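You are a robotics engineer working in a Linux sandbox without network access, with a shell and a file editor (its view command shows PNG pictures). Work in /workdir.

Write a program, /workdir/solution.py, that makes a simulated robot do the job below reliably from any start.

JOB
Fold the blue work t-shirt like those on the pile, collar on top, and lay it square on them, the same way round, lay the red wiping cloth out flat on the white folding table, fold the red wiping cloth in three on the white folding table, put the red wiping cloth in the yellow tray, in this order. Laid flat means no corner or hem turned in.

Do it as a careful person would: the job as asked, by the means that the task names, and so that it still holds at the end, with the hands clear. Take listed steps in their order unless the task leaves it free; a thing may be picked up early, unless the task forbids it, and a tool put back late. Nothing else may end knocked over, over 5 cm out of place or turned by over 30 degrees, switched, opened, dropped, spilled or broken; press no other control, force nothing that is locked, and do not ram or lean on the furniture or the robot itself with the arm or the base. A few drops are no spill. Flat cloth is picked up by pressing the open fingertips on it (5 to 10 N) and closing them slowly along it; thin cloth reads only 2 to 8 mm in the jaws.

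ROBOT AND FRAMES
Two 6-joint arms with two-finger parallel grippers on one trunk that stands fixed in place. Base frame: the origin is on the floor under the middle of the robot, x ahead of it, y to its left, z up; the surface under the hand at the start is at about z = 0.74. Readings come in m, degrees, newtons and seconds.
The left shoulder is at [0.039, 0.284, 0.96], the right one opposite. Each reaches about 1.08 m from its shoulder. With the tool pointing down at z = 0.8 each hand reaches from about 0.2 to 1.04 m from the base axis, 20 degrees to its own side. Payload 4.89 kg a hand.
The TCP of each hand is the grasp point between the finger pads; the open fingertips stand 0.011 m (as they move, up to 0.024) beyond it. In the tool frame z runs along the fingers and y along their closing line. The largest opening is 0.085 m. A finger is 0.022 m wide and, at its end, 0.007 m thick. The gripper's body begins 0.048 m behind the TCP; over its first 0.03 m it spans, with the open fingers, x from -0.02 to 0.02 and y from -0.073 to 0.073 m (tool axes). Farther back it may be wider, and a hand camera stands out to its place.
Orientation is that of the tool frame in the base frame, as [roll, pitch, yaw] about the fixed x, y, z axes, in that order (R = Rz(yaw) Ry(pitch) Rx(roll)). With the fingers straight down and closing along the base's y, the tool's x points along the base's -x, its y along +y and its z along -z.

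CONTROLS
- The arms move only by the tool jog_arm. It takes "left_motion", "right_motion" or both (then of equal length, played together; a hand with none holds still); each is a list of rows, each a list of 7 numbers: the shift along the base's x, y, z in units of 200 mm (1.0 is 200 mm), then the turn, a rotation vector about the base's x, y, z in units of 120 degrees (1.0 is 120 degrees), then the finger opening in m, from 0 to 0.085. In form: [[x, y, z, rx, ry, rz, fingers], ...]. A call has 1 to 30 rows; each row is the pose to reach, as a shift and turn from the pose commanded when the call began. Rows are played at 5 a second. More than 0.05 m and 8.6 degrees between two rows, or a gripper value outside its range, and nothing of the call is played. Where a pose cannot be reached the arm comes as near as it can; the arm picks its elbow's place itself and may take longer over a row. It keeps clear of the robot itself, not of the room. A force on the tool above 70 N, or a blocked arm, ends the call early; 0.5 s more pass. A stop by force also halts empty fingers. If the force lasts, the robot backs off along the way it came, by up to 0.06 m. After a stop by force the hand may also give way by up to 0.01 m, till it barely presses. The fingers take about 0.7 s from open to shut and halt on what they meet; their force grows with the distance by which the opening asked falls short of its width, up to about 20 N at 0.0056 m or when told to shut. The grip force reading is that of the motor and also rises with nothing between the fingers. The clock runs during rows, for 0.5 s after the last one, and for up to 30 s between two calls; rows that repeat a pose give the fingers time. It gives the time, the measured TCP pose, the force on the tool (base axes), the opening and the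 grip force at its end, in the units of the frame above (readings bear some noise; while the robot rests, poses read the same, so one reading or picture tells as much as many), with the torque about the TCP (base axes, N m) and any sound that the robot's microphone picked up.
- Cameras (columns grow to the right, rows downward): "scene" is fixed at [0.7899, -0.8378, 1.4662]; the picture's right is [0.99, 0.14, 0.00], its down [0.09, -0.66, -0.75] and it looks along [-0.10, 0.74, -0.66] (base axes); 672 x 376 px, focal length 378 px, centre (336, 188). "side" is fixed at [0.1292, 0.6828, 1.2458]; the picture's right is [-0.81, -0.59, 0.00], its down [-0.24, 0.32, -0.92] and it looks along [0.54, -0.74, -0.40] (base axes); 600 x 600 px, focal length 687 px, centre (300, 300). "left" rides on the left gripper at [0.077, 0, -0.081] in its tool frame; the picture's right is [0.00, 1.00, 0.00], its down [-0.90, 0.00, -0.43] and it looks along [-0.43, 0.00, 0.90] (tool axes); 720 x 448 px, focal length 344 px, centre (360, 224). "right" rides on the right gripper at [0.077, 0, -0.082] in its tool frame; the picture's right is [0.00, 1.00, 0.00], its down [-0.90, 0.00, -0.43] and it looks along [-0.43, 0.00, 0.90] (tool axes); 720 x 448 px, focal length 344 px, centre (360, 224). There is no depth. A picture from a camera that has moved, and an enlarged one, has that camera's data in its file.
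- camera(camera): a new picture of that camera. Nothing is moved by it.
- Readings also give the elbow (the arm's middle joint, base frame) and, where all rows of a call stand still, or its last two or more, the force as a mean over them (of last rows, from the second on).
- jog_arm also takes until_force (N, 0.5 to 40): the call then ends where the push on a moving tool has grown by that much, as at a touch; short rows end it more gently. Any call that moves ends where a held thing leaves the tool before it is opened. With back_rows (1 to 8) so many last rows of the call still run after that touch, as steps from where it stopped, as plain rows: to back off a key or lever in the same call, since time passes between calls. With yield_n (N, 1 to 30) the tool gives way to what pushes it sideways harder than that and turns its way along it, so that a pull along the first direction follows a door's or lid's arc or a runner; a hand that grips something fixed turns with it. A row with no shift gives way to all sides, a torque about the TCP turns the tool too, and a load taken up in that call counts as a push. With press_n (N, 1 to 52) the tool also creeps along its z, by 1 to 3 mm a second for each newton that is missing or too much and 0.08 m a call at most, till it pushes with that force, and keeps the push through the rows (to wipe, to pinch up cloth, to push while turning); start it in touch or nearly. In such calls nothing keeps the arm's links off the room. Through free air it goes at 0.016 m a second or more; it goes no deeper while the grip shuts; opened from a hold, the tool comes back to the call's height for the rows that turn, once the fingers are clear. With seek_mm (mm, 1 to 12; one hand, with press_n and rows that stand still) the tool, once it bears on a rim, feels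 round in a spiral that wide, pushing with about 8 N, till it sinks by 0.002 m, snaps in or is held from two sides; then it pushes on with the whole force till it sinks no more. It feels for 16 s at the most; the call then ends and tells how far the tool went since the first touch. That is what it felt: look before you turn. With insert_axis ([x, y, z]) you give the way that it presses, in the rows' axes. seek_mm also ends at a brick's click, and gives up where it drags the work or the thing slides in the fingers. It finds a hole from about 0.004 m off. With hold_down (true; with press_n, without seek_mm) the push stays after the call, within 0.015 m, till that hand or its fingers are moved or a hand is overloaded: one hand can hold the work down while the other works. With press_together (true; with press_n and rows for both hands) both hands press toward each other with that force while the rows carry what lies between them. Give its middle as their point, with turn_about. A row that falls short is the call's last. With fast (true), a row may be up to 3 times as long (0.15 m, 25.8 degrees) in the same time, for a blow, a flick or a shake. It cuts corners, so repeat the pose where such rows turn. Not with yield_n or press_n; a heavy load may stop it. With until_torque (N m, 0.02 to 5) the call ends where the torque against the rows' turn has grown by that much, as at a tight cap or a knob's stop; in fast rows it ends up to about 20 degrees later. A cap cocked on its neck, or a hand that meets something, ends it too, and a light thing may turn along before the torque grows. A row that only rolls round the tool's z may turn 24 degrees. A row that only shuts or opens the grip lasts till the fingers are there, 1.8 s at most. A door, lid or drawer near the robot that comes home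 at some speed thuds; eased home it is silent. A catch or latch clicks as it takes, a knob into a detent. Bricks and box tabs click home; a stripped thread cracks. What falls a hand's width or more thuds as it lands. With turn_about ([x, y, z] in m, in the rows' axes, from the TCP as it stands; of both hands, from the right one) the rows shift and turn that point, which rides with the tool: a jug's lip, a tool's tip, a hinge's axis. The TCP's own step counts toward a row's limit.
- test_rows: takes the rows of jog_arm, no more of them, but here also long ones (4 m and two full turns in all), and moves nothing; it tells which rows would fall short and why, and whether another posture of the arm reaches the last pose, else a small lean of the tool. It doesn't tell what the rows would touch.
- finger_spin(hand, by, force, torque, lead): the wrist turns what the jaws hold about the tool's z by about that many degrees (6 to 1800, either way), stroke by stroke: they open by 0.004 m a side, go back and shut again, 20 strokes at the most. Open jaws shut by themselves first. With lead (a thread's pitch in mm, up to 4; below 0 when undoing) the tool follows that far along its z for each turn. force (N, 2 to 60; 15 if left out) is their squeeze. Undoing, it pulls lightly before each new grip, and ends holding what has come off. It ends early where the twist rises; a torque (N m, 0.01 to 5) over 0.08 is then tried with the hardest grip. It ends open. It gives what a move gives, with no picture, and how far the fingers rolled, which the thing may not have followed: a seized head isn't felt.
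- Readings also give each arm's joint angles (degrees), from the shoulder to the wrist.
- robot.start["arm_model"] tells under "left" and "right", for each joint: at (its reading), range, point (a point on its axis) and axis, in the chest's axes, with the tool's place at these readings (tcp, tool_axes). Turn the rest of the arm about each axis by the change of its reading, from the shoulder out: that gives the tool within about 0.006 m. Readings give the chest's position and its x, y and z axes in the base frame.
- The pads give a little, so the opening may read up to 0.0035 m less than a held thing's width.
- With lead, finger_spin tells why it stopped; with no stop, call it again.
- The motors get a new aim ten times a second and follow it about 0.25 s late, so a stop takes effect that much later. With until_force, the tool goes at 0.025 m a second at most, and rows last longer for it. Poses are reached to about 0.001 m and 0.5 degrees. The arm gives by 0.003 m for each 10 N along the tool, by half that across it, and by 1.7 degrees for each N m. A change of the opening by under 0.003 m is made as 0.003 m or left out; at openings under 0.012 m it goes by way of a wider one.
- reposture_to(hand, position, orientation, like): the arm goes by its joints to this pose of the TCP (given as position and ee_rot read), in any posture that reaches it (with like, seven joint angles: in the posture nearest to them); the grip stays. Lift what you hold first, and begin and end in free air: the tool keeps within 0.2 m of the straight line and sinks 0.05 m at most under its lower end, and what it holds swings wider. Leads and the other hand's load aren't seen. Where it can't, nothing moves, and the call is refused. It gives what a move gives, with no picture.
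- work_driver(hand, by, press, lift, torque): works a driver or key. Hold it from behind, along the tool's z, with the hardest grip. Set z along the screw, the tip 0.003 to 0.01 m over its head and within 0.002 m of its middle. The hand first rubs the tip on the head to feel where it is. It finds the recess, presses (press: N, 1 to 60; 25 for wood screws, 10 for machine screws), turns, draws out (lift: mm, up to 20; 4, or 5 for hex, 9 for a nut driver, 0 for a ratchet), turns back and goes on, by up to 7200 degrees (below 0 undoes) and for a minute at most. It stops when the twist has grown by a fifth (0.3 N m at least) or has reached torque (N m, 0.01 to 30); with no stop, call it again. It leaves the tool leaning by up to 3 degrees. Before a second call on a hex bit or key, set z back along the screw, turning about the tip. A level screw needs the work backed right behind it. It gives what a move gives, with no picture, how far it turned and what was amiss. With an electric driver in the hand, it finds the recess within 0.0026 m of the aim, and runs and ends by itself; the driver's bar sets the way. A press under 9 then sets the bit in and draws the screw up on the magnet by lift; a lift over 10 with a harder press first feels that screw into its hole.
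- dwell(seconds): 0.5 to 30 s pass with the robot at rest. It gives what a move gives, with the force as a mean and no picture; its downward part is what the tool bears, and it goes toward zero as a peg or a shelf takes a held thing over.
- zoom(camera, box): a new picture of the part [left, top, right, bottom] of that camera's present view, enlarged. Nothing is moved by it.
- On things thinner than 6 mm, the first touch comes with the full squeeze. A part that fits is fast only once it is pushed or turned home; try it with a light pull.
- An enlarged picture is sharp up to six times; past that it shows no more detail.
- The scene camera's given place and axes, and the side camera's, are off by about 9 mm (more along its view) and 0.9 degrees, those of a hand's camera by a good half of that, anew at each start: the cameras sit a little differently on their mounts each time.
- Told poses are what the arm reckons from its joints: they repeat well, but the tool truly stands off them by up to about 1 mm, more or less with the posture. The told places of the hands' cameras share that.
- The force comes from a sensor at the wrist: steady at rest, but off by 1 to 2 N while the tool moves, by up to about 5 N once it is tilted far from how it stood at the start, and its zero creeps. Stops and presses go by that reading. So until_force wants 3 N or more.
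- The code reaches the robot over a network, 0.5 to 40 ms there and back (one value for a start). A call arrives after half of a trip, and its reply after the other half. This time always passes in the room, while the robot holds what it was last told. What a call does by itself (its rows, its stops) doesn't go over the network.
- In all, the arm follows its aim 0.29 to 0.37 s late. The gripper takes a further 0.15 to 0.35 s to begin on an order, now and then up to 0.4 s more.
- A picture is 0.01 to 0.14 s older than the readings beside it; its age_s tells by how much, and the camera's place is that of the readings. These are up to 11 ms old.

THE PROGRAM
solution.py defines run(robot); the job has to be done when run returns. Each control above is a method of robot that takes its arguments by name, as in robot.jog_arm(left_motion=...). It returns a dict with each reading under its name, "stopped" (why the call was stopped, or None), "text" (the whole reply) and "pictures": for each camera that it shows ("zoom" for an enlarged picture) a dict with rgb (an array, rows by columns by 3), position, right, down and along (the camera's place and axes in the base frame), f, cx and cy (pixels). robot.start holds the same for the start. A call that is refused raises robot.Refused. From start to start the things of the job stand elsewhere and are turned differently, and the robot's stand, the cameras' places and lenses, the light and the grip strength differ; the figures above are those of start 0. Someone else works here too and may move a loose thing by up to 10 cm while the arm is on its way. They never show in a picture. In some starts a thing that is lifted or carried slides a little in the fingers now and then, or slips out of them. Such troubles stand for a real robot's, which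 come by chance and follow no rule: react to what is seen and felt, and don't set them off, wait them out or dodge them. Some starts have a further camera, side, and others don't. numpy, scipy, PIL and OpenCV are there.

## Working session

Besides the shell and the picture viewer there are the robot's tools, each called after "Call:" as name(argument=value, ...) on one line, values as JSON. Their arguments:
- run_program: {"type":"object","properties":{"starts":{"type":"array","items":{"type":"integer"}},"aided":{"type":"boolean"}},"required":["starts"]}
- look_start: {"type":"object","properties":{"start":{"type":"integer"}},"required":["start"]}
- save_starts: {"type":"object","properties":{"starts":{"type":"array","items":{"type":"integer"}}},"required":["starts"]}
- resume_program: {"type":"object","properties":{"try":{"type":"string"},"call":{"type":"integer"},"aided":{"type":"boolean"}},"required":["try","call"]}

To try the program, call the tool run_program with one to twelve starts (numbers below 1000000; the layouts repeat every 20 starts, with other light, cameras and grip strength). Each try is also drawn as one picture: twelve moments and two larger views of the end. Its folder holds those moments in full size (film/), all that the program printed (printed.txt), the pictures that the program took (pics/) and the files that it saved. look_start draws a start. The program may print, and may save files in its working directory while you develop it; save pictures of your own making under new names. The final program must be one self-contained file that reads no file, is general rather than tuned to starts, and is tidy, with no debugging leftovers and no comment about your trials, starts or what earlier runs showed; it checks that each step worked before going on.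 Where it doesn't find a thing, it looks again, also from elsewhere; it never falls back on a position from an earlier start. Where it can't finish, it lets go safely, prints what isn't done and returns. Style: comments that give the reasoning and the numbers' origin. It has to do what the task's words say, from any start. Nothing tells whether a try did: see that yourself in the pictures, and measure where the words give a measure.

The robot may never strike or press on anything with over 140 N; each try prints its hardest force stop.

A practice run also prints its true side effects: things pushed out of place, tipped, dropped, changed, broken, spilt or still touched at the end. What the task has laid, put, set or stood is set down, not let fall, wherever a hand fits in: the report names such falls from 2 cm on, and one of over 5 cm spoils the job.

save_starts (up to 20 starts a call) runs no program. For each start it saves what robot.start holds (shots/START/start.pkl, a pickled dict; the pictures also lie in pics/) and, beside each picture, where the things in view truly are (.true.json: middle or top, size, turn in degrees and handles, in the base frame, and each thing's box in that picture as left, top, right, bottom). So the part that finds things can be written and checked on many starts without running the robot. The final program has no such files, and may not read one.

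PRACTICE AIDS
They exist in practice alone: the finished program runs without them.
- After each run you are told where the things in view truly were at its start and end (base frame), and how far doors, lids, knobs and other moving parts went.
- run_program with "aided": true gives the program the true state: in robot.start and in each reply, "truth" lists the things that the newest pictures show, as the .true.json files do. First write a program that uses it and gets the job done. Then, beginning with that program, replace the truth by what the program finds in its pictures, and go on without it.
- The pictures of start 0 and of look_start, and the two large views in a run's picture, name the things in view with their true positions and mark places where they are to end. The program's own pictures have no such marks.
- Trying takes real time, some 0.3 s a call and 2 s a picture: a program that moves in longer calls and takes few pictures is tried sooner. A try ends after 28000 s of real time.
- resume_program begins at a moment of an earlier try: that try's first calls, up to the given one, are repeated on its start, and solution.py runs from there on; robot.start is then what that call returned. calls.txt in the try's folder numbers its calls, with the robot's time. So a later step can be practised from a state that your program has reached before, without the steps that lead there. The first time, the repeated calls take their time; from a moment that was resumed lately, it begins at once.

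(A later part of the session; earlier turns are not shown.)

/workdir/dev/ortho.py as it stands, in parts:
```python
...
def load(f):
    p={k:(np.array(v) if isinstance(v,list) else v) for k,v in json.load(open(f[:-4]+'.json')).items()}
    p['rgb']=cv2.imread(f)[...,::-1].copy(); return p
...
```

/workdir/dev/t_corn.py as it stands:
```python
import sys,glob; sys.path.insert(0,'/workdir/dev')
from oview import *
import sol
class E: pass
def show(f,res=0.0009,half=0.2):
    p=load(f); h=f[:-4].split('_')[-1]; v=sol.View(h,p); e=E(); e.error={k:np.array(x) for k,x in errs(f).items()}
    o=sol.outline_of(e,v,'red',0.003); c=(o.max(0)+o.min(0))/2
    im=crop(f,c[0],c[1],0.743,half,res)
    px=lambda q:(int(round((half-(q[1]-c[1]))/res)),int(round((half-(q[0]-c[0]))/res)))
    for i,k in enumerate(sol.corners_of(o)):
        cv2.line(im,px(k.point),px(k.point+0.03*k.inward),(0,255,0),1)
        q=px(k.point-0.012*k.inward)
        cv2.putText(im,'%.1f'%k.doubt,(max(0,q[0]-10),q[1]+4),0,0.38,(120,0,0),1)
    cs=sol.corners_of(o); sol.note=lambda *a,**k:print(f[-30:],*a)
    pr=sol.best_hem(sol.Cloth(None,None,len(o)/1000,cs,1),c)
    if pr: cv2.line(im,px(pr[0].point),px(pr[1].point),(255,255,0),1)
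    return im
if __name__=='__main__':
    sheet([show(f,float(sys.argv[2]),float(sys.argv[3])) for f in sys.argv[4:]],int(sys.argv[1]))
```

Call:
resume_program(try="021_start14", call=35)

```text
start 14: the program ran to its end; ended at 116 s after 10 calls; force stops 0; side effects: none; picture: runs/038_start14/film.png
truly, at the start (base frame, m): blue work t-shirt middle [0.718, 0.16, 0.742], its own corners (two of the hem, then the upper outer ends) [[0.351, 0.409, 0.742], [0.351, -0.089, 0.742], [0.901, -0.202, 0.741], [0.9, 0.522, 0.741]], the middle of its top edge [1.031, 0.16, 0.742], 100% lying open; red wiping cloth middle [0.583, -0.209, 0.756], its own corners [[0.522, -0.156, 0.741], [0.476, -0.246, 0.741], [0.714, -0.249, 0.741], [0.579, -0.102, 0.741]], 34% lying open; white folding table top [0.705, 0.163, 0.74], turned 90.0 degrees; wiper tray top [0.883, -0.418, 0.744], turned 87.0 degrees; yellow tray middle [0.883, -0.418, 0.755], turned 87.0 degrees; green lead middle [0.571, -0.61, 0.743]; green plug middle [0.461, -0.578, 0.747], turned 90.0 degrees; folded blue t-shirt middle [0.555, 0.613, 0.769], turned -89.0 degrees
truly, at the end (base frame, m): blue work t-shirt middle [0.825, 0.559, 0.786], its own corners (two of the hem, then the upper outer ends) [[0.789, 0.525, 0.742], [0.86, 0.623, 0.742], [0.852, 0.587, 0.745], [0.769, 0.679, 0.743]], the middle of its top edge [0.884, 0.542, 0.745], 13% lying open; red wiping cloth middle [0.612, -0.084, 0.743], its own corners [[0.466, -0.026, 0.741], [0.467, -0.123, 0.741], [0.751, -0.136, 0.741], [0.758, -0.031, 0.741]], 39% lying open; white folding table top [0.705, 0.163, 0.74], turned 90.0 degrees; wiper tray top [0.883, -0.418, 0.744], turned 87.0 degrees; folded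 blue t-shirt middle [0.555, 0.613, 0.769], turned -89.0 degrees; folded blue t-shirt middle [0.56, 0.619, 0.75], turned -92.0 degrees
cloth [ 0.613 -0.002] area 0.0766 box -0.5 0.296 0.266 fill 0.974 shade 0.9370545 corners 1.0 1.2 1.3 1.6
cloth [ 0.613 -0.08 ] area 0.0298 box -2. 0.298 0.106 fill 0.946 shade 0.8335839 corners 0.5 0.8 1.4 2.7
```

Call:
resume_program(try="021_start14", call=35)

```text
start 14: the program ran to its end; ended at 118 s after 10 calls; force stops 0; side effects: none; picture: runs/039_start14/film.png
truly, at the start (base frame, m): blue work t-shirt middle [0.718, 0.16, 0.742], its own corners (two of the hem, then the upper outer ends) [[0.351, 0.409, 0.742], [0.351, -0.089, 0.742], [0.901, -0.202, 0.741], [0.9, 0.522, 0.741]], the middle of its top edge [1.031, 0.16, 0.742], 100% lying open; red wiping cloth middle [0.583, -0.209, 0.756], its own corners [[0.522, -0.156, 0.741], [0.476, -0.246, 0.741], [0.714, -0.249, 0.741], [0.579, -0.102, 0.741]], 34% lying open; white folding table top [0.705, 0.163, 0.74], turned 90.0 degrees; wiper tray top [0.883, -0.418, 0.744], turned 87.0 degrees; yellow tray middle [0.883, -0.418, 0.755], turned 87.0 degrees; green lead middle [0.571, -0.61, 0.743]; green plug middle [0.461, -0.578, 0.747], turned 90.0 degrees; folded blue t-shirt middle [0.555, 0.613, 0.769], turned -89.0 degrees
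truly, at the end (base frame, m): blue work t-shirt middle [0.825, 0.559, 0.786], its own corners (two of the hem, then the upper outer ends) [[0.789, 0.525, 0.742], [0.86, 0.623, 0.742], [0.852, 0.587, 0.745], [0.769, 0.679, 0.743]], the middle of its top edge [0.884, 0.542, 0.745], 13% lying open; red wiping cloth middle [0.616, -0.082, 0.747], its own corners [[0.461, -0.045, 0.758], [0.481, -0.136, 0.743], [0.77, -0.111, 0.741], [0.75, -0.026, 0.741]], 38% lying open; white folding table top [0.705, 0.163, 0.74], turned 90.0 degrees; wiper tray top [0.883, -0.418, 0.744], turned 87.0 degrees; folded blue t-shirt middle [0.555, 0.613, 0.769], turned -89.0 degrees; folded blue t-shirt middle [0.56, 0.619, 0.75], turned -92.0 degrees
cloth [ 0.613 -0.002] area 0.0766 box -0.5 0.296 0.266 fill 0.974 shade 0.9370545 corners 1.0 1.2 1.3 1.6
cloth [ 0.617 -0.081] area 0.0286 box 3.5 0.309 0.099 fill 0.935 shade 0.7692918 corners 0.7 1.9 3.0 4.7 4.9
```

Call:
resume_program(try="021_start14", call=35)

```text
start 14: the program ran to its end; ended at 116 s after 10 calls; force stops 0; side effects: none; picture: runs/040_start14/film.png
truly, at the start (base frame, m): blue work t-shirt middle [0.718, 0.16, 0.742], its own corners (two of the hem, then the upper outer ends) [[0.351, 0.409, 0.742], [0.351, -0.089, 0.742], [0.901, -0.202, 0.741], [0.9, 0.522, 0.741]], the middle of its top edge [1.031, 0.16, 0.742], 100% lying open; red wiping cloth middle [0.583, -0.209, 0.756], its own corners [[0.522, -0.156, 0.741], [0.476, -0.246, 0.741], [0.714, -0.249, 0.741], [0.579, -0.102, 0.741]], 34% lying open; white folding table top [0.705, 0.163, 0.74], turned 90.0 degrees; wiper tray top [0.883, -0.418, 0.744], turned 87.0 degrees; yellow tray middle [0.883, -0.418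, 0.755], turned 87.0 degrees; green lead middle [0.571, -0.61, 0.743]; green plug middle [0.461, -0.578, 0.747], turned 90.0 degrees; folded blue t-shirt middle [0.555, 0.613, 0.769], turned -89.0 degrees
truly, at the end (base frame, m): blue work t-shirt middle [0.825, 0.559, 0.786], its own corners (two of the hem, then the upper outer ends) [[0.789, 0.525, 0.742], [0.86, 0.623, 0.742], [0.852, 0.587, 0.745], [0.769, 0.679, 0.743]], the middle of its top edge [0.884, 0.542, 0.745], 13% lying open; red wiping cloth middle [0.611, -0.089, 0.743], its own corners [[0.467, -0.043, 0.758], [0.463, -0.132, 0.743], [0.75, -0.148, 0.741], [0.757, -0.048, 0.741]], 38% lying open; white folding table top [0.705, 0.163, 0.74], turned 90.0 degrees; wiper tray top [0.883, -0.418, 0.744], turned 87.0 degrees; folded blue t-shirt middle [0.555, 0.613, 0.769], turned -89.0 degrees; folded blue t-shirt middle [0.56, 0.619, 0.75], turned -92.0 degrees
cloth [ 0.613 -0.003] area 0.0766 box -0.5 0.296 0.266 fill 0.974 shade 0.93867296 corners 0.6 0.8 0.8 1.2
cloth [ 0.613 -0.096] area 0.0285 box -1.5 0.299 0.101 fill 0.94 shade 0.8056828 corners 0.7 0.8 0.9 5.4
```

```bash
cd /workdir; grep -h "press" runs/03[5-9]*/log.txt runs/040*/log.txt | cut -c1-170; python3 dev/t_corn.py 3 0.0008 0.17 $(for d in runs/03[5-9]* runs/040*; do ls $PWD/$d/pics/*right.png | tail -1; done) >/dev/null
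```

```text
103.4 real  21 rows  3 l [0.669 0.088 0.741] err 0.001 F [-0.9, 0.3, 8.7] gap 0.0023 r [ 0.667 -0.094  0.741] err 0.002 F [1.1, 0.3, 7.8] gap 0.0023 {'press_n': 7, 'inser
102.8 real  16 rows  3 l [0.675 0.087 0.741] err 0.001 F [0.9, -1.5, 7.5] gap 0.0023 r [ 0.673 -0.093  0.741] err 0.001 F [0.7, 2.2, 6.3] gap 0.0020 {'press_n': 7, 'inser
103.1 real  22 rows  3 l [0.662 0.087 0.741] err 0.002 F [-0.3, -2.0, 6.3] gap 0.0000 r [ 0.661 -0.093  0.741] err 0.002 F [0.6, 0.1, 6.0] gap 0.0016 {'press_n': 7, 'inse
105.4 real  29 rows  3 l [0.498 0.036 0.742] err 0.001 F [-0.3, 0.6, 6.7] gap 0.0029 r [0.729 0.035 0.741] err 0.001 F [1.0, 0.1, 7.4] gap 0.0023 {'press_n': 7, 'insert_a
105.4 real  23 rows  3 l [0.498 0.043 0.742] err 0.002 F [1.7, -0.5, 6.7] gap 0.0029 r [0.729 0.042 0.741] err 0.001 F [-2.2, 0.7, 6.4] gap 0.0023 {'press_n': 7, 'insert_
105.5 real  30 rows  3 l [0.498 0.049 0.742] err 0.002 F [0.4, -0.7, 7.0] gap 0.0029 r [0.729 0.048 0.741] err 0.000 F [0.6, 0.2, 7.3] gap 0.0023 {'press_n': 7, 'insert_a
```

View /workdir/dev/m.png

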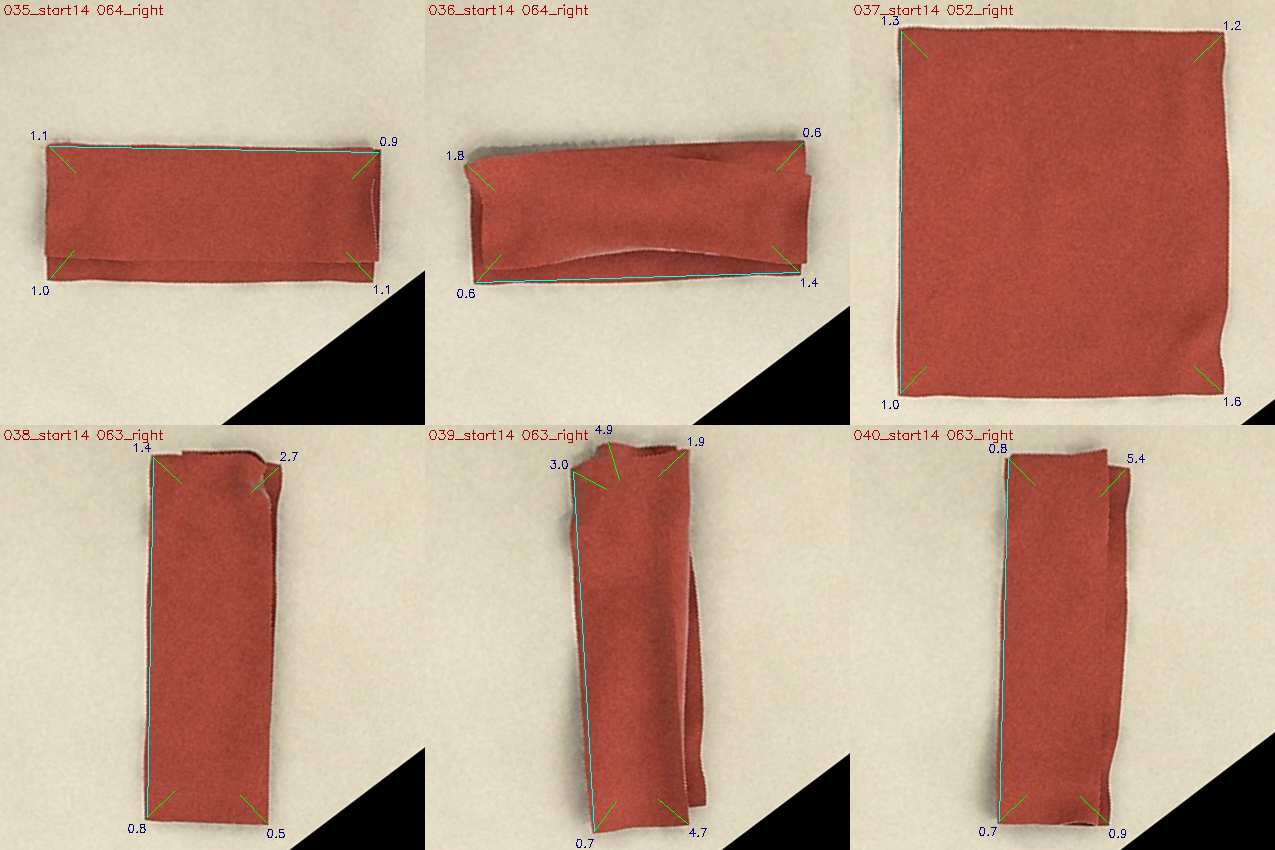

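```bash
cd /workdir; python3 - <<'EOF'
import json,glob
for s in range(20):
    o={}
    for f in glob.glob('shots/%d/pics/*.true.json'%s):
        d=json.load(open(f))
        for t in (d['things'] if isinstance(d,dict) else d):
            o.setdefault(t['name'],t)
    tb=o['white folding table']; c=tb.get('centre') or tb.get('top')
    y=o['yellow tray']; p=o['folded blue t-shirt']
    print(s,c[:2],'tray',y['centre'][:2],y['yaw'],'pile',p['centre'][:2],p['yaw'], 'side' if glob.glob('shots/%d/pics/*side.png'%s) else '')
EOF
```

```text
Traceback (most recent call last):
  File "<stdin>", line 9, in <module>
KeyError: 'folded blue t-shirt'
```

```bash
cd /workdir; python3 - <<'EOF'
import json,glob
for s in range(20):
    o={}
    for f in glob.glob('shots/%d/pics/*.true.json'%s):
        d=json.load(open(f))
        for t in (d['things'] if isinstance(d,dict) else d):
            o.setdefault(t['name'],t)
    tb=o['white folding table']; c=tb.get('centre') or tb.get('top')
    y=o.get('yellow tray',dict(centre=[0,0],yaw=0)); p=o.get('folded blue t-shirt',dict(centre=[0,0],yaw=0))
    print(s,c[:2],'tray',y['centre'][:2],y['yaw'],'pile',p['centre'][:2],p['yaw'], 'side' if glob.glob('shots/%d/pics/*side.png'%s) else '')
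EOF
```

```text
0 [0.655, 0.212] tray [0.839, -0.328] -83.0 pile [0, 0] 0 side
1 [0.605, 0.112] tray [0.688, -0.458] -86.0 pile [0, 0] 0 side
2 [0.605, 0.163] tray [0.755, -0.345] -90.0 pile [0, 0] 0 side
3 [0.655, 0.262] tray [0.805, -0.245] -90.0 pile [0, 0] 0 side
4 [0.605, 0.162] tray [0.755, -0.345] -90.0 pile [0, 0] 0 side
5 [0.605, 0.162] tray [0.755, -0.345] -90.0 pile [0, 0] 0 side
6 [0.605, 0.162] tray [0.776, -0.336] -89.0 pile [0, 0] 0 side
7 [0.605, 0.212] tray [0.755, -0.295] -90.0 pile [0, 0] 0 side
8 [0.605, 0.063] tray [0.755, -0.445] -90.0 pile [0, 0] 0 side
9 [0.555, 0.112] tray [0.762, -0.474] 5.0 pile [0, 0] 0 side
10 [0.655, 0.162] tray [0.805, -0.345] -90.0 pile [0, 0] 0 side
11 [0.555, 0.162] tray [0.735, -0.417] -94.0 pile [0, 0] 0 side
12 [0.705, 0.212] tray [0.855, -0.295] -90.0 pile [0.539, 0.655] -90.0 side
13 [0.555, 0.112] tray [0.774, -0.466] -177.0 pile [0, 0] 0 side
14 [0.705, 0.163] tray [0.883, -0.418] 87.0 pile [0.555, 0.613] -89.0 side
15 [0.655, 0.213] tray [0.847, -0.373] 18.0 pile [0, 0] 0 side
16 [0.605, 0.062] tray [0.755, -0.445] -90.0 pile [0, 0] 0 side
17 [0.655, 0.162] tray [0.805, -0.345] -90.0 pile [0, 0] 0 side
18 [0.605, 0.163] tray [0.755, -0.345] -90.0 pile [0, 0] 0 side
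19 [0.555, 0.112] tray [0.705, -0.395] -90.0 pile [0, 0] 0 side
```

```bash
cd /workdir; ls; ls dev dev/src; wc -l dev/src/*.py; cat dev/src/a_motion.py
```

```text
dev
pics
runs
shots
solution.py
start0
dev:
__pycache__
build.py
e1.py
e2.py
e3.py
e4.py
e4lib.py
e5.py
exp_fold1.py
lib.py
m.png
m1.png
mont.py
ortho.py
oview.py
packs.py
s1.py
scenes0.png
scenes1.png
sides.png
sol.py
src
t_cal.py
t_col.py
t_corn.py
t_edge.py
t_pair.py
t_pile.py
t_reach.py
var

dev/src:
a_motion.py
b_sight.py
c_shirt.py
d_cloth.py
z_dev.py
  165 dev/src/a_motion.py
  215 dev/src/b_sight.py
  244 dev/src/c_shirt.py
  301 dev/src/d_cloth.py
   56 dev/src/z_dev.py
  981 total
from collections import namedtuple
from itertools import combinations

import cv2
import numpy as np
from scipy import ndimage
from scipy.optimize import least_squares
from scipy.spatial.transform import Rotation

HANDS = ("left", "right")
TABLE = 0.74        # height of the table top, from the robot's description
OPEN = 0.085        # the largest finger opening
SHOULDERS = {"left": np.array([0.06, 0.42]), "right": np.array([0.06, -0.42])}   # the arms' upright axes
UP = np.array([0.0, 0.0, 1.0])


class Unfinished(Exception):
    """A step of the job can't be done."""


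class Interrupted(Exception):
    """A move ended early: by force, out of reach, or because the cloth left the fingers."""


# ---------------------------------------------------------------------------- geometry

def heading(degrees):
    return np.array([np.cos(np.radians(degrees)), np.sin(np.radians(degrees))])


def bearing(vector):
    return np.degrees(np.arctan2(vector[1], vector[0]))


def wrapped(degrees):
    return (degrees + 180) % 360 - 180


def at(xy, height):
    """The point that lies `height` above the table at xy."""
    return np.array([xy[0], xy[1], TABLE + height])


class Frame:
    """Level axes laid on a thing: u runs along `yaw`, v to the left of it."""

    def __init__(self, origin, yaw):
        self.origin, self.yaw = np.array(origin[:2], float), yaw
        self.u, self.v = heading(yaw), heading(yaw + 90)

    def place(self, u, v):
        return self.origin + u * self.u + v * self.v

    def local(self, points):
        return (points - self.origin) @ self.u, (points - self.origin) @ self.v


def tool(yaw=0.0, lean=0.0, roll=0.0):
    """Fingers down, closing across the heading `yaw`, the hand camera behind them.

    `lean` swings the fingertips along that heading, `roll` to its left.
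    """
    return Rotation.from_euler("ZXY", [yaw, roll, 180 - lean], degrees=True)


# ---------------------------------------------------------------------------- moving

TIP = 0.0245        # the shut fingertips stand this far beyond the TCP
ROW_STEP = 0.045    # with the TCP's swing about the tips, under the 0.05 m that a row may take
ROW_TURN = 8.3      # under the 8.6 degrees that a row may take

# A hand's pose by the place of its shut fingertips. None keeps what the hand has.
Pose = namedtuple("Pose", "tip turn gap", defaults=(None, None, None))


def touching(point, turn, gap):
    """The pose in which the lowest edge of fingers opened by `gap` is at `point`."""
    # The fingers swing on links: wide open they end 0.011 m beyond the TCP.
    shorter = TIP - np.interp(gap, [0, 0.02, 0.05, 0.07, OPEN], [TIP, 0.0238, 0.0205, 0.016, 0.011])
    across, _, along = turn.as_matrix().T
    # A leaning finger, 0.022 m wide, meets the table with a corner.
    return Pose(point + shorter * along + 0.011 * abs(across[2]) * UP, turn, gap)


class Arms:
    """Both arms, moved through lists of poses in the base frame."""

    def __init__(self, robot):
        self.robot = robot
        self.reading = robot.start
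        self.asked = {hand: 0.0 if robot.start[hand + "_gripper_force"] > 10 else min(self.gap(hand), OPEN)
                      for hand in HANDS}

    def turn(self, hand):
        return Rotation.from_euler("xyz", self.reading[hand + "_ee_rot"], degrees=True)

    def tip(self, hand):
        return self.reading[hand + "_position"] + TIP * self.turn(hand).apply(UP)

    def gap(self, hand):
        return self.reading[hand + "_finger_gap"]

    def pose(self, hand):
        return Pose(self.tip(hand), self.turn(hand), self.asked[hand])

    def _rows(self, ways, step):
        """Cuts the hands' ways into rows; the hands pass their n-th poses together."""
        now = {hand: self.pose(hand) for hand in ways}
        rows = {hand: [now[hand]] for hand in ways}
        for poses in zip(*ways.values()):
            goal = {hand: Pose(*(old if new is None else new for old, new in zip(now[hand], pose)))
                    for hand, pose in zip(ways, poses)}
            swing = {hand: (goal[hand].turn * now[hand].turn.inv()).as_rotvec(degrees=True) for hand in ways}
            count = max(max(np.linalg.norm(goal[hand].tip - now[hand].tip) / step,
                            np.linalg.norm(swing[hand]) / ROW_TURN, 1) for hand in ways)
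            for hand in ways:
                a, b = now[hand], goal[hand]
                rows[hand] += [Pose(a.tip + k * (b.tip - a.tip),
                                    Rotation.from_rotvec(k * swing[hand], degrees=True) * a.turn,
                                    a.gap + k * (b.gap - a.gap))
                               for k in np.linspace(0, 1, int(np.ceil(count)) + 1)[1:]]
            now = goal
        return rows

    @staticmethod
    def _encode(start, pose):
        shift = pose.tip - start.tip - TIP * (pose.turn.apply(UP) - start.turn.apply(UP))
        swing = (pose.turn * start.turn.inv()).as_rotvec(degrees=True)
        return [*map(float, shift / 0.2), *map(float, swing / 120), float(np.clip(pose.gap, 0, OPEN))]

    def move(self, step=ROW_STEP, feel=None, **ways):
        """Moves the named hands, each to a pose or through a list of poses.

        `feel` holds jog_arm's force options; such a move may end anywhere on its way.
        Any other move that doesn't arrive raises Interrupted.
        """
        ways = {hand: way if isinstance(way, list) else [way] for hand, way in ways.items()}
        longest = max(map(len, ways.values()))
        rows = self._rows({hand: way + [Pose()] * (longest - len(way)) for hand, way in ways.items()}, step)
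        for first in range(0, len(next(iter(rows.values()))) - 1, 30):
            part = {hand: rows[hand][first:first + 31] for hand in rows}
            motions = {hand + "_motion": [self._encode(poses[0], pose) for pose in poses[1:]]
                       for hand, poses in part.items()}
            self.reading = self.robot.jog_arm(**motions, **(feel or {}))
            self.asked.update({hand: poses[-1].gap for hand, poses in part.items()})
            trace(self, part, feel)  # DEV
            if feel:
                if self.reading["stopped"]:
                    return
            elif self.reading["stopped"]:
                raise Interrupted(self.reading["stopped"])
            elif any(np.linalg.norm(self.tip(hand) - poses[-1].tip) > 0.02 for hand, poses in part.items()):
                raise Interrupted("a pose was out of reach")

    def holds(self, hand):
        """Empty fingers read under 1 mm; pinched cloth reads 2 to 8 mm."""
        return self.asked[hand] == 0 and self.gap(hand) > 0.0012

    def pinch(self, **poses):
        """From `poses` just over flat cloth: presses the open fingertips on it and shuts them slowly."""
        self.move(step=0.025, **poses)
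        closing = {hand: [Pose(gap=pose.gap * share) for share in (1, 0.5, 0)]
                   for hand, pose in poses.items()}
        self.move(feel=dict(press_n=7, insert_axis=[0, 0, -1]), **closing)   # the middle of 5 to 10 N
        return all(self.holds(hand) for hand in poses)
```

```bash
cd /workdir; cat dev/src/b_sight.py
```

```text
# ---------------------------------------------------------------------------- seeing

# Pictures are projected on a map of level cells that covers all that the arms can reach.
CELL = 0.002
MAP_X, MAP_Y = np.meshgrid(np.arange(0.1, 1.2, CELL), np.arange(-0.85, 0.95, CELL), indexing="ij")
MAP = np.dstack([MAP_X, MAP_Y])
CAMERA = np.array([0.077, 0.0, -0.081 - TIP])   # a hand camera's place from the fingertips, tool axes

Box = namedtuple("Box", "frame length width")   # a rectangle about its middle; length runs along u


def disc(radius):
    size = 2 * int(round(radius / CELL)) + 1
    return cv2.getStructuringElement(cv2.MORPH_ELLIPSE, (size, size))


def grown(mask, by):
    return cv2.dilate(mask.astype(np.uint8), disc(by)) > 0


def opened(mask, radius):
    """The mask without its parts that are narrower than twice the radius."""
    return cv2.morphologyEx(mask.astype(np.uint8), cv2.MORPH_OPEN, disc(radius)) > 0


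def area(mask):
    return np.count_nonzero(mask) * CELL ** 2


def patches(mask, least):
    """The mask's connected parts of at least the area `least`, the largest first."""
    labels, _ = ndimage.label(mask)
    sizes = np.bincount(labels.ravel())[1:] * CELL ** 2
    return [labels == k + 1 for k in np.argsort(-sizes) if sizes[k] >= least]


def cell_of(points):
    """Row and column on the map of points on the table."""
    cells = np.round((np.asarray(points)[..., :2] - MAP[0, 0]) / CELL).astype(int)
    return np.clip(cells[..., 0], 0, MAP.shape[0] - 1), np.clip(cells[..., 1], 0, MAP.shape[1] - 1)


class View:
    """One picture of a hand camera, sorted into colours."""

    def __init__(self, hand, picture):
        self.hand, self.picture = hand, picture
        image = cv2.GaussianBlur(picture["rgb"].astype(np.float32), (0, 0), 0.8) + 6   # 6: quiets dark grain
        light = image.mean(axis=2)
        pale = image.max(axis=2) < 1.45 * image.min(axis=2)
        # The white table is the brightest pale thing in view. Colour ratios against it don't depend
        # on exposure, cast or shade; each limit lies about halfway between the thing and the table.
        white = np.median(image[pale & (light >= np.percentile(light[pale], 75))], axis=0)
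        red, green, blue = np.log(image / white).transpose(2, 0, 1)
        self.light = light / white.mean()
        self.colour = {"blue": blue - red > 0.22,
                       "red": (red - green > 0.33) & (green - blue < 0.4 * (red - green)),
                       "yellow": (green - blue > 0.65) & (red - green < 0.35)}
        # The hand's own fingers are dark and rise from the picture's lower edge, by a third of it.
        fingers = (self.light < 0.6) & ~np.any(list(self.colour.values()), axis=0)
        fingers[:int(0.6 * len(fingers))] = False
        fingers = cv2.morphologyEx(fingers.astype(np.uint8), cv2.MORPH_OPEN, np.ones((9, 9), np.uint8))
        self.clear = cv2.dilate(fingers, np.ones((15, 15), np.uint8)) == 0

    def camera(self, error):
        """The camera's true place and axes, given the error (shift, turn) of its mount."""
        axes = np.array([self.picture[name] for name in ("right", "down", "along")])
        return self.picture["position"] + error[:3] @ axes, Rotation.from_rotvec(error[3:]).as_matrix() @ axes

    def pixels(self, points, error):
        place, axes = self.camera(error)
        seen = (points - place) @ axes.T
        centre = np.array([self.picture["cx"], self.picture["cy"]]) - 0.5
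        return centre + self.picture["f"] * seen[..., :2] / np.maximum(seen[..., 2:], 1e-3)

    def points(self, pixels, height, error):
        place, axes = self.camera(error)
        centre = np.array([self.picture["cx"], self.picture["cy"]]) - 0.5
        rays = np.c_[(pixels - centre) / self.picture["f"], np.ones(len(pixels))] @ axes
        return place + rays * (TABLE + height - place[2]) / np.minimum(rays[:, 2:], -1e-3)


class Eyes:
    """Takes pictures with the hand cameras and lays them on the map."""

    def __init__(self, arms):
        self.arms = arms
        self.error = {hand: np.zeros(6) for hand in HANDS}

    @staticmethod
    def viewpoint(xy, height, yaw, lean=-10):
        """The pose with the camera `height` over xy.

        The camera looks 25 degrees ahead of the fingers and the part of its picture that they leave
        free is centred 15 degrees back, so at a lean of -10 that part lies right below it.
        """
        turn = tool(yaw, lean)
        return Pose(at(xy, height) - turn.apply(CAMERA), turn, OPEN)

    @classmethod
    def toward(cls, hand, xy, height):
        """A viewpoint on xy from the hand's own side: above it, or as near to that as the arm easily gets."""
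        way = xy - SHOULDERS[hand]
        back = max(0, np.linalg.norm(way) - 0.61)
        return cls.viewpoint(xy - back * heading(bearing(way)), height, bearing(way),
                             np.degrees(np.arctan2(back, height)) - 14)

    def shoot(self, hand):
        reply = self.arms.robot.camera(camera=hand)
        tell(reply)  # DEV
        return View(hand, reply["pictures"][hand])

    def look(self, **poses):
        # The repeated pose lets the arm settle: a picture is older than the readings beside it.
        self.arms.move(**{hand: [pose, pose] for hand, pose in poses.items()})
        return [self.shoot(hand) for hand in poses]

    def project(self, view, images, height):
        """The images, which belong to the view, as they lie on the map at this height; 0 outside it."""
        cells = np.dstack([MAP, np.full(MAP.shape[:2], TABLE + height)])
        pixels = view.pixels(cells, self.error[view.hand]).astype(np.float32)
        return [cv2.remap(image.astype(np.float32), pixels, None, cv2.INTER_LINEAR) for image in images]

    def chart(self, views, colour, height):
        """Where most of the views that see a cell show this colour, and which cells any of them sees."""
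        votes, seen = sum(np.array(self.project(view, [view.colour[colour] & view.clear, view.clear], height))
                          for view in views)
        return (votes > seen / 2) & (seen > 0.5), seen > 0.5

    def calibrate(self, views, flat):
        """Finds the mounts' errors that make the views agree on the blue outlines inside `flat`."""
        fields, outlines = [], []
        for view in views:
            blue = view.colour["blue"]
            field = ndimage.distance_transform_edt(blue) - ndimage.distance_transform_edt(~blue)
            fields.append(ndimage.gaussian_filter(field - 0.5 * np.sign(field), 1))
            inner = ndimage.binary_erosion(view.clear, iterations=6)
            pixels = np.argwhere((field == 1) & inner)[::6, ::-1].astype(float)
            outlines.append(pixels[flat[cell_of(view.points(pixels, 0.002, np.zeros(6)))]])

        def sample(image, pixels):
            return ndimage.map_coordinates(image, pixels.T[::-1], order=1)

        def carried(i, j, pixels, errors):
            error = dict(zip(HANDS, errors.reshape(2, 6)))
            return views[j].pixels(views[i].points(pixels, 0.002, error[views[i].hand]), error[views[j].hand])

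        def misfit(errors, pairs):
            gaps = [sample(fields[j], carried(i, j, pixels, errors)) - sample(fields[i], pixels)
                    for i, j, pixels in pairs]
            # The mounts are said to be off by about 5 mm and 0.5 degrees.
            return np.concatenate(gaps + [errors / np.tile([0.005] * 3 + [0.009] * 3, 2)])

        errors = np.zeros(12)
        for leeway in (20, 5):   # pixels: first what the given mounts allow, then only close matches
            pairs = []
            for i, j in np.argwhere(~np.eye(len(views), dtype=bool)):
                there = carried(i, j, outlines[i], errors)
                inner = ndimage.binary_erosion(views[j].clear, iterations=leeway)
                match = (sample(inner.astype(float), there) > 0.99) & (abs(sample(fields[j], there)) < leeway)
                pairs.append((i, j, outlines[i][match]))
            errors = least_squares(misfit, errors, args=(pairs,), loss="soft_l1", f_scale=leeway / 8,
                                   x_scale=0.005, max_nfev=20).x
        self.error = dict(zip(HANDS, errors.reshape(2, 6)))


def fit_box(mask, yaw=0.0, spread=20):
    """The smallest rectangle round the mask that is turned by at most `spread` from `yaw`."""
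    points = MAP[mask & ~ndimage.binary_erosion(mask)]
    boxes = []
    for angle in yaw + np.arange(-spread, spread + 0.1, 0.25):
        frame = Frame((0, 0), angle)
        (u0, u1), (v0, v1) = (np.percentile(along, [2, 98]) for along in frame.local(points))
        boxes.append(Box(Frame(frame.place((u0 + u1) / 2, (v0 + v1) / 2), angle), u1 - u0 + CELL, v1 - v0 + CELL))
    return min(boxes, key=lambda box: box.length * box.width)


def garments(eyes, views, height):
    """The blue garments on the map with their prints filled in, and the middles of their yellow prints."""
    blue, _ = eyes.chart(views, "blue", height)
    yellow, _ = eyes.chart(views, "yellow", height)
    whole = opened(ndimage.binary_fill_holes(blue), 0.004)
    prints = [MAP[patch].mean(axis=0) for patch in patches(ndimage.binary_fill_holes(yellow & whole), 0.001)]
    return whole, prints


def mirrored(mask, frame):
    """The mask mirrored about the frame's u axis."""
    u, v = frame.local(MAP)
    return mask[cell_of(frame.origin + u[..., None] * frame.u - v[..., None] * frame.v)]


def find_flat_shirt(eyes, views):
    """The spread shirt's footprint and a frame on its middle line, with u toward the collar.

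    The pile may touch the shirt, so the shirt is taken as what is symmetric about its own print.
    """
    whole, prints = garments(eyes, views, 0.002)
    depth = ndimage.distance_transform_edt(whole) * CELL
    # A print on the pile is at most half the pile's width from its edge, the spread shirt's much more.
    prints = [middle for middle in prints if depth[cell_of(middle)] > 0.17]
    if not prints:
        return None
    middle = max(prints, key=lambda point: depth[cell_of(point)])
    points = MAP[whole][::17]

    def symmetry(frame):
        u, v = frame.local(points)
        return whole[cell_of(frame.origin + np.outer(u, frame.u) - np.outer(v, frame.v))].sum()

    frame = max((Frame(middle, yaw) for yaw in np.arange(-45, 45, 0.25)), key=symmetry)
    shirt = patches(opened(whole & grown(mirrored(whole, frame), 0.006), 0.01), 0.2)
    return (shirt[0], frame) if shirt else None
```

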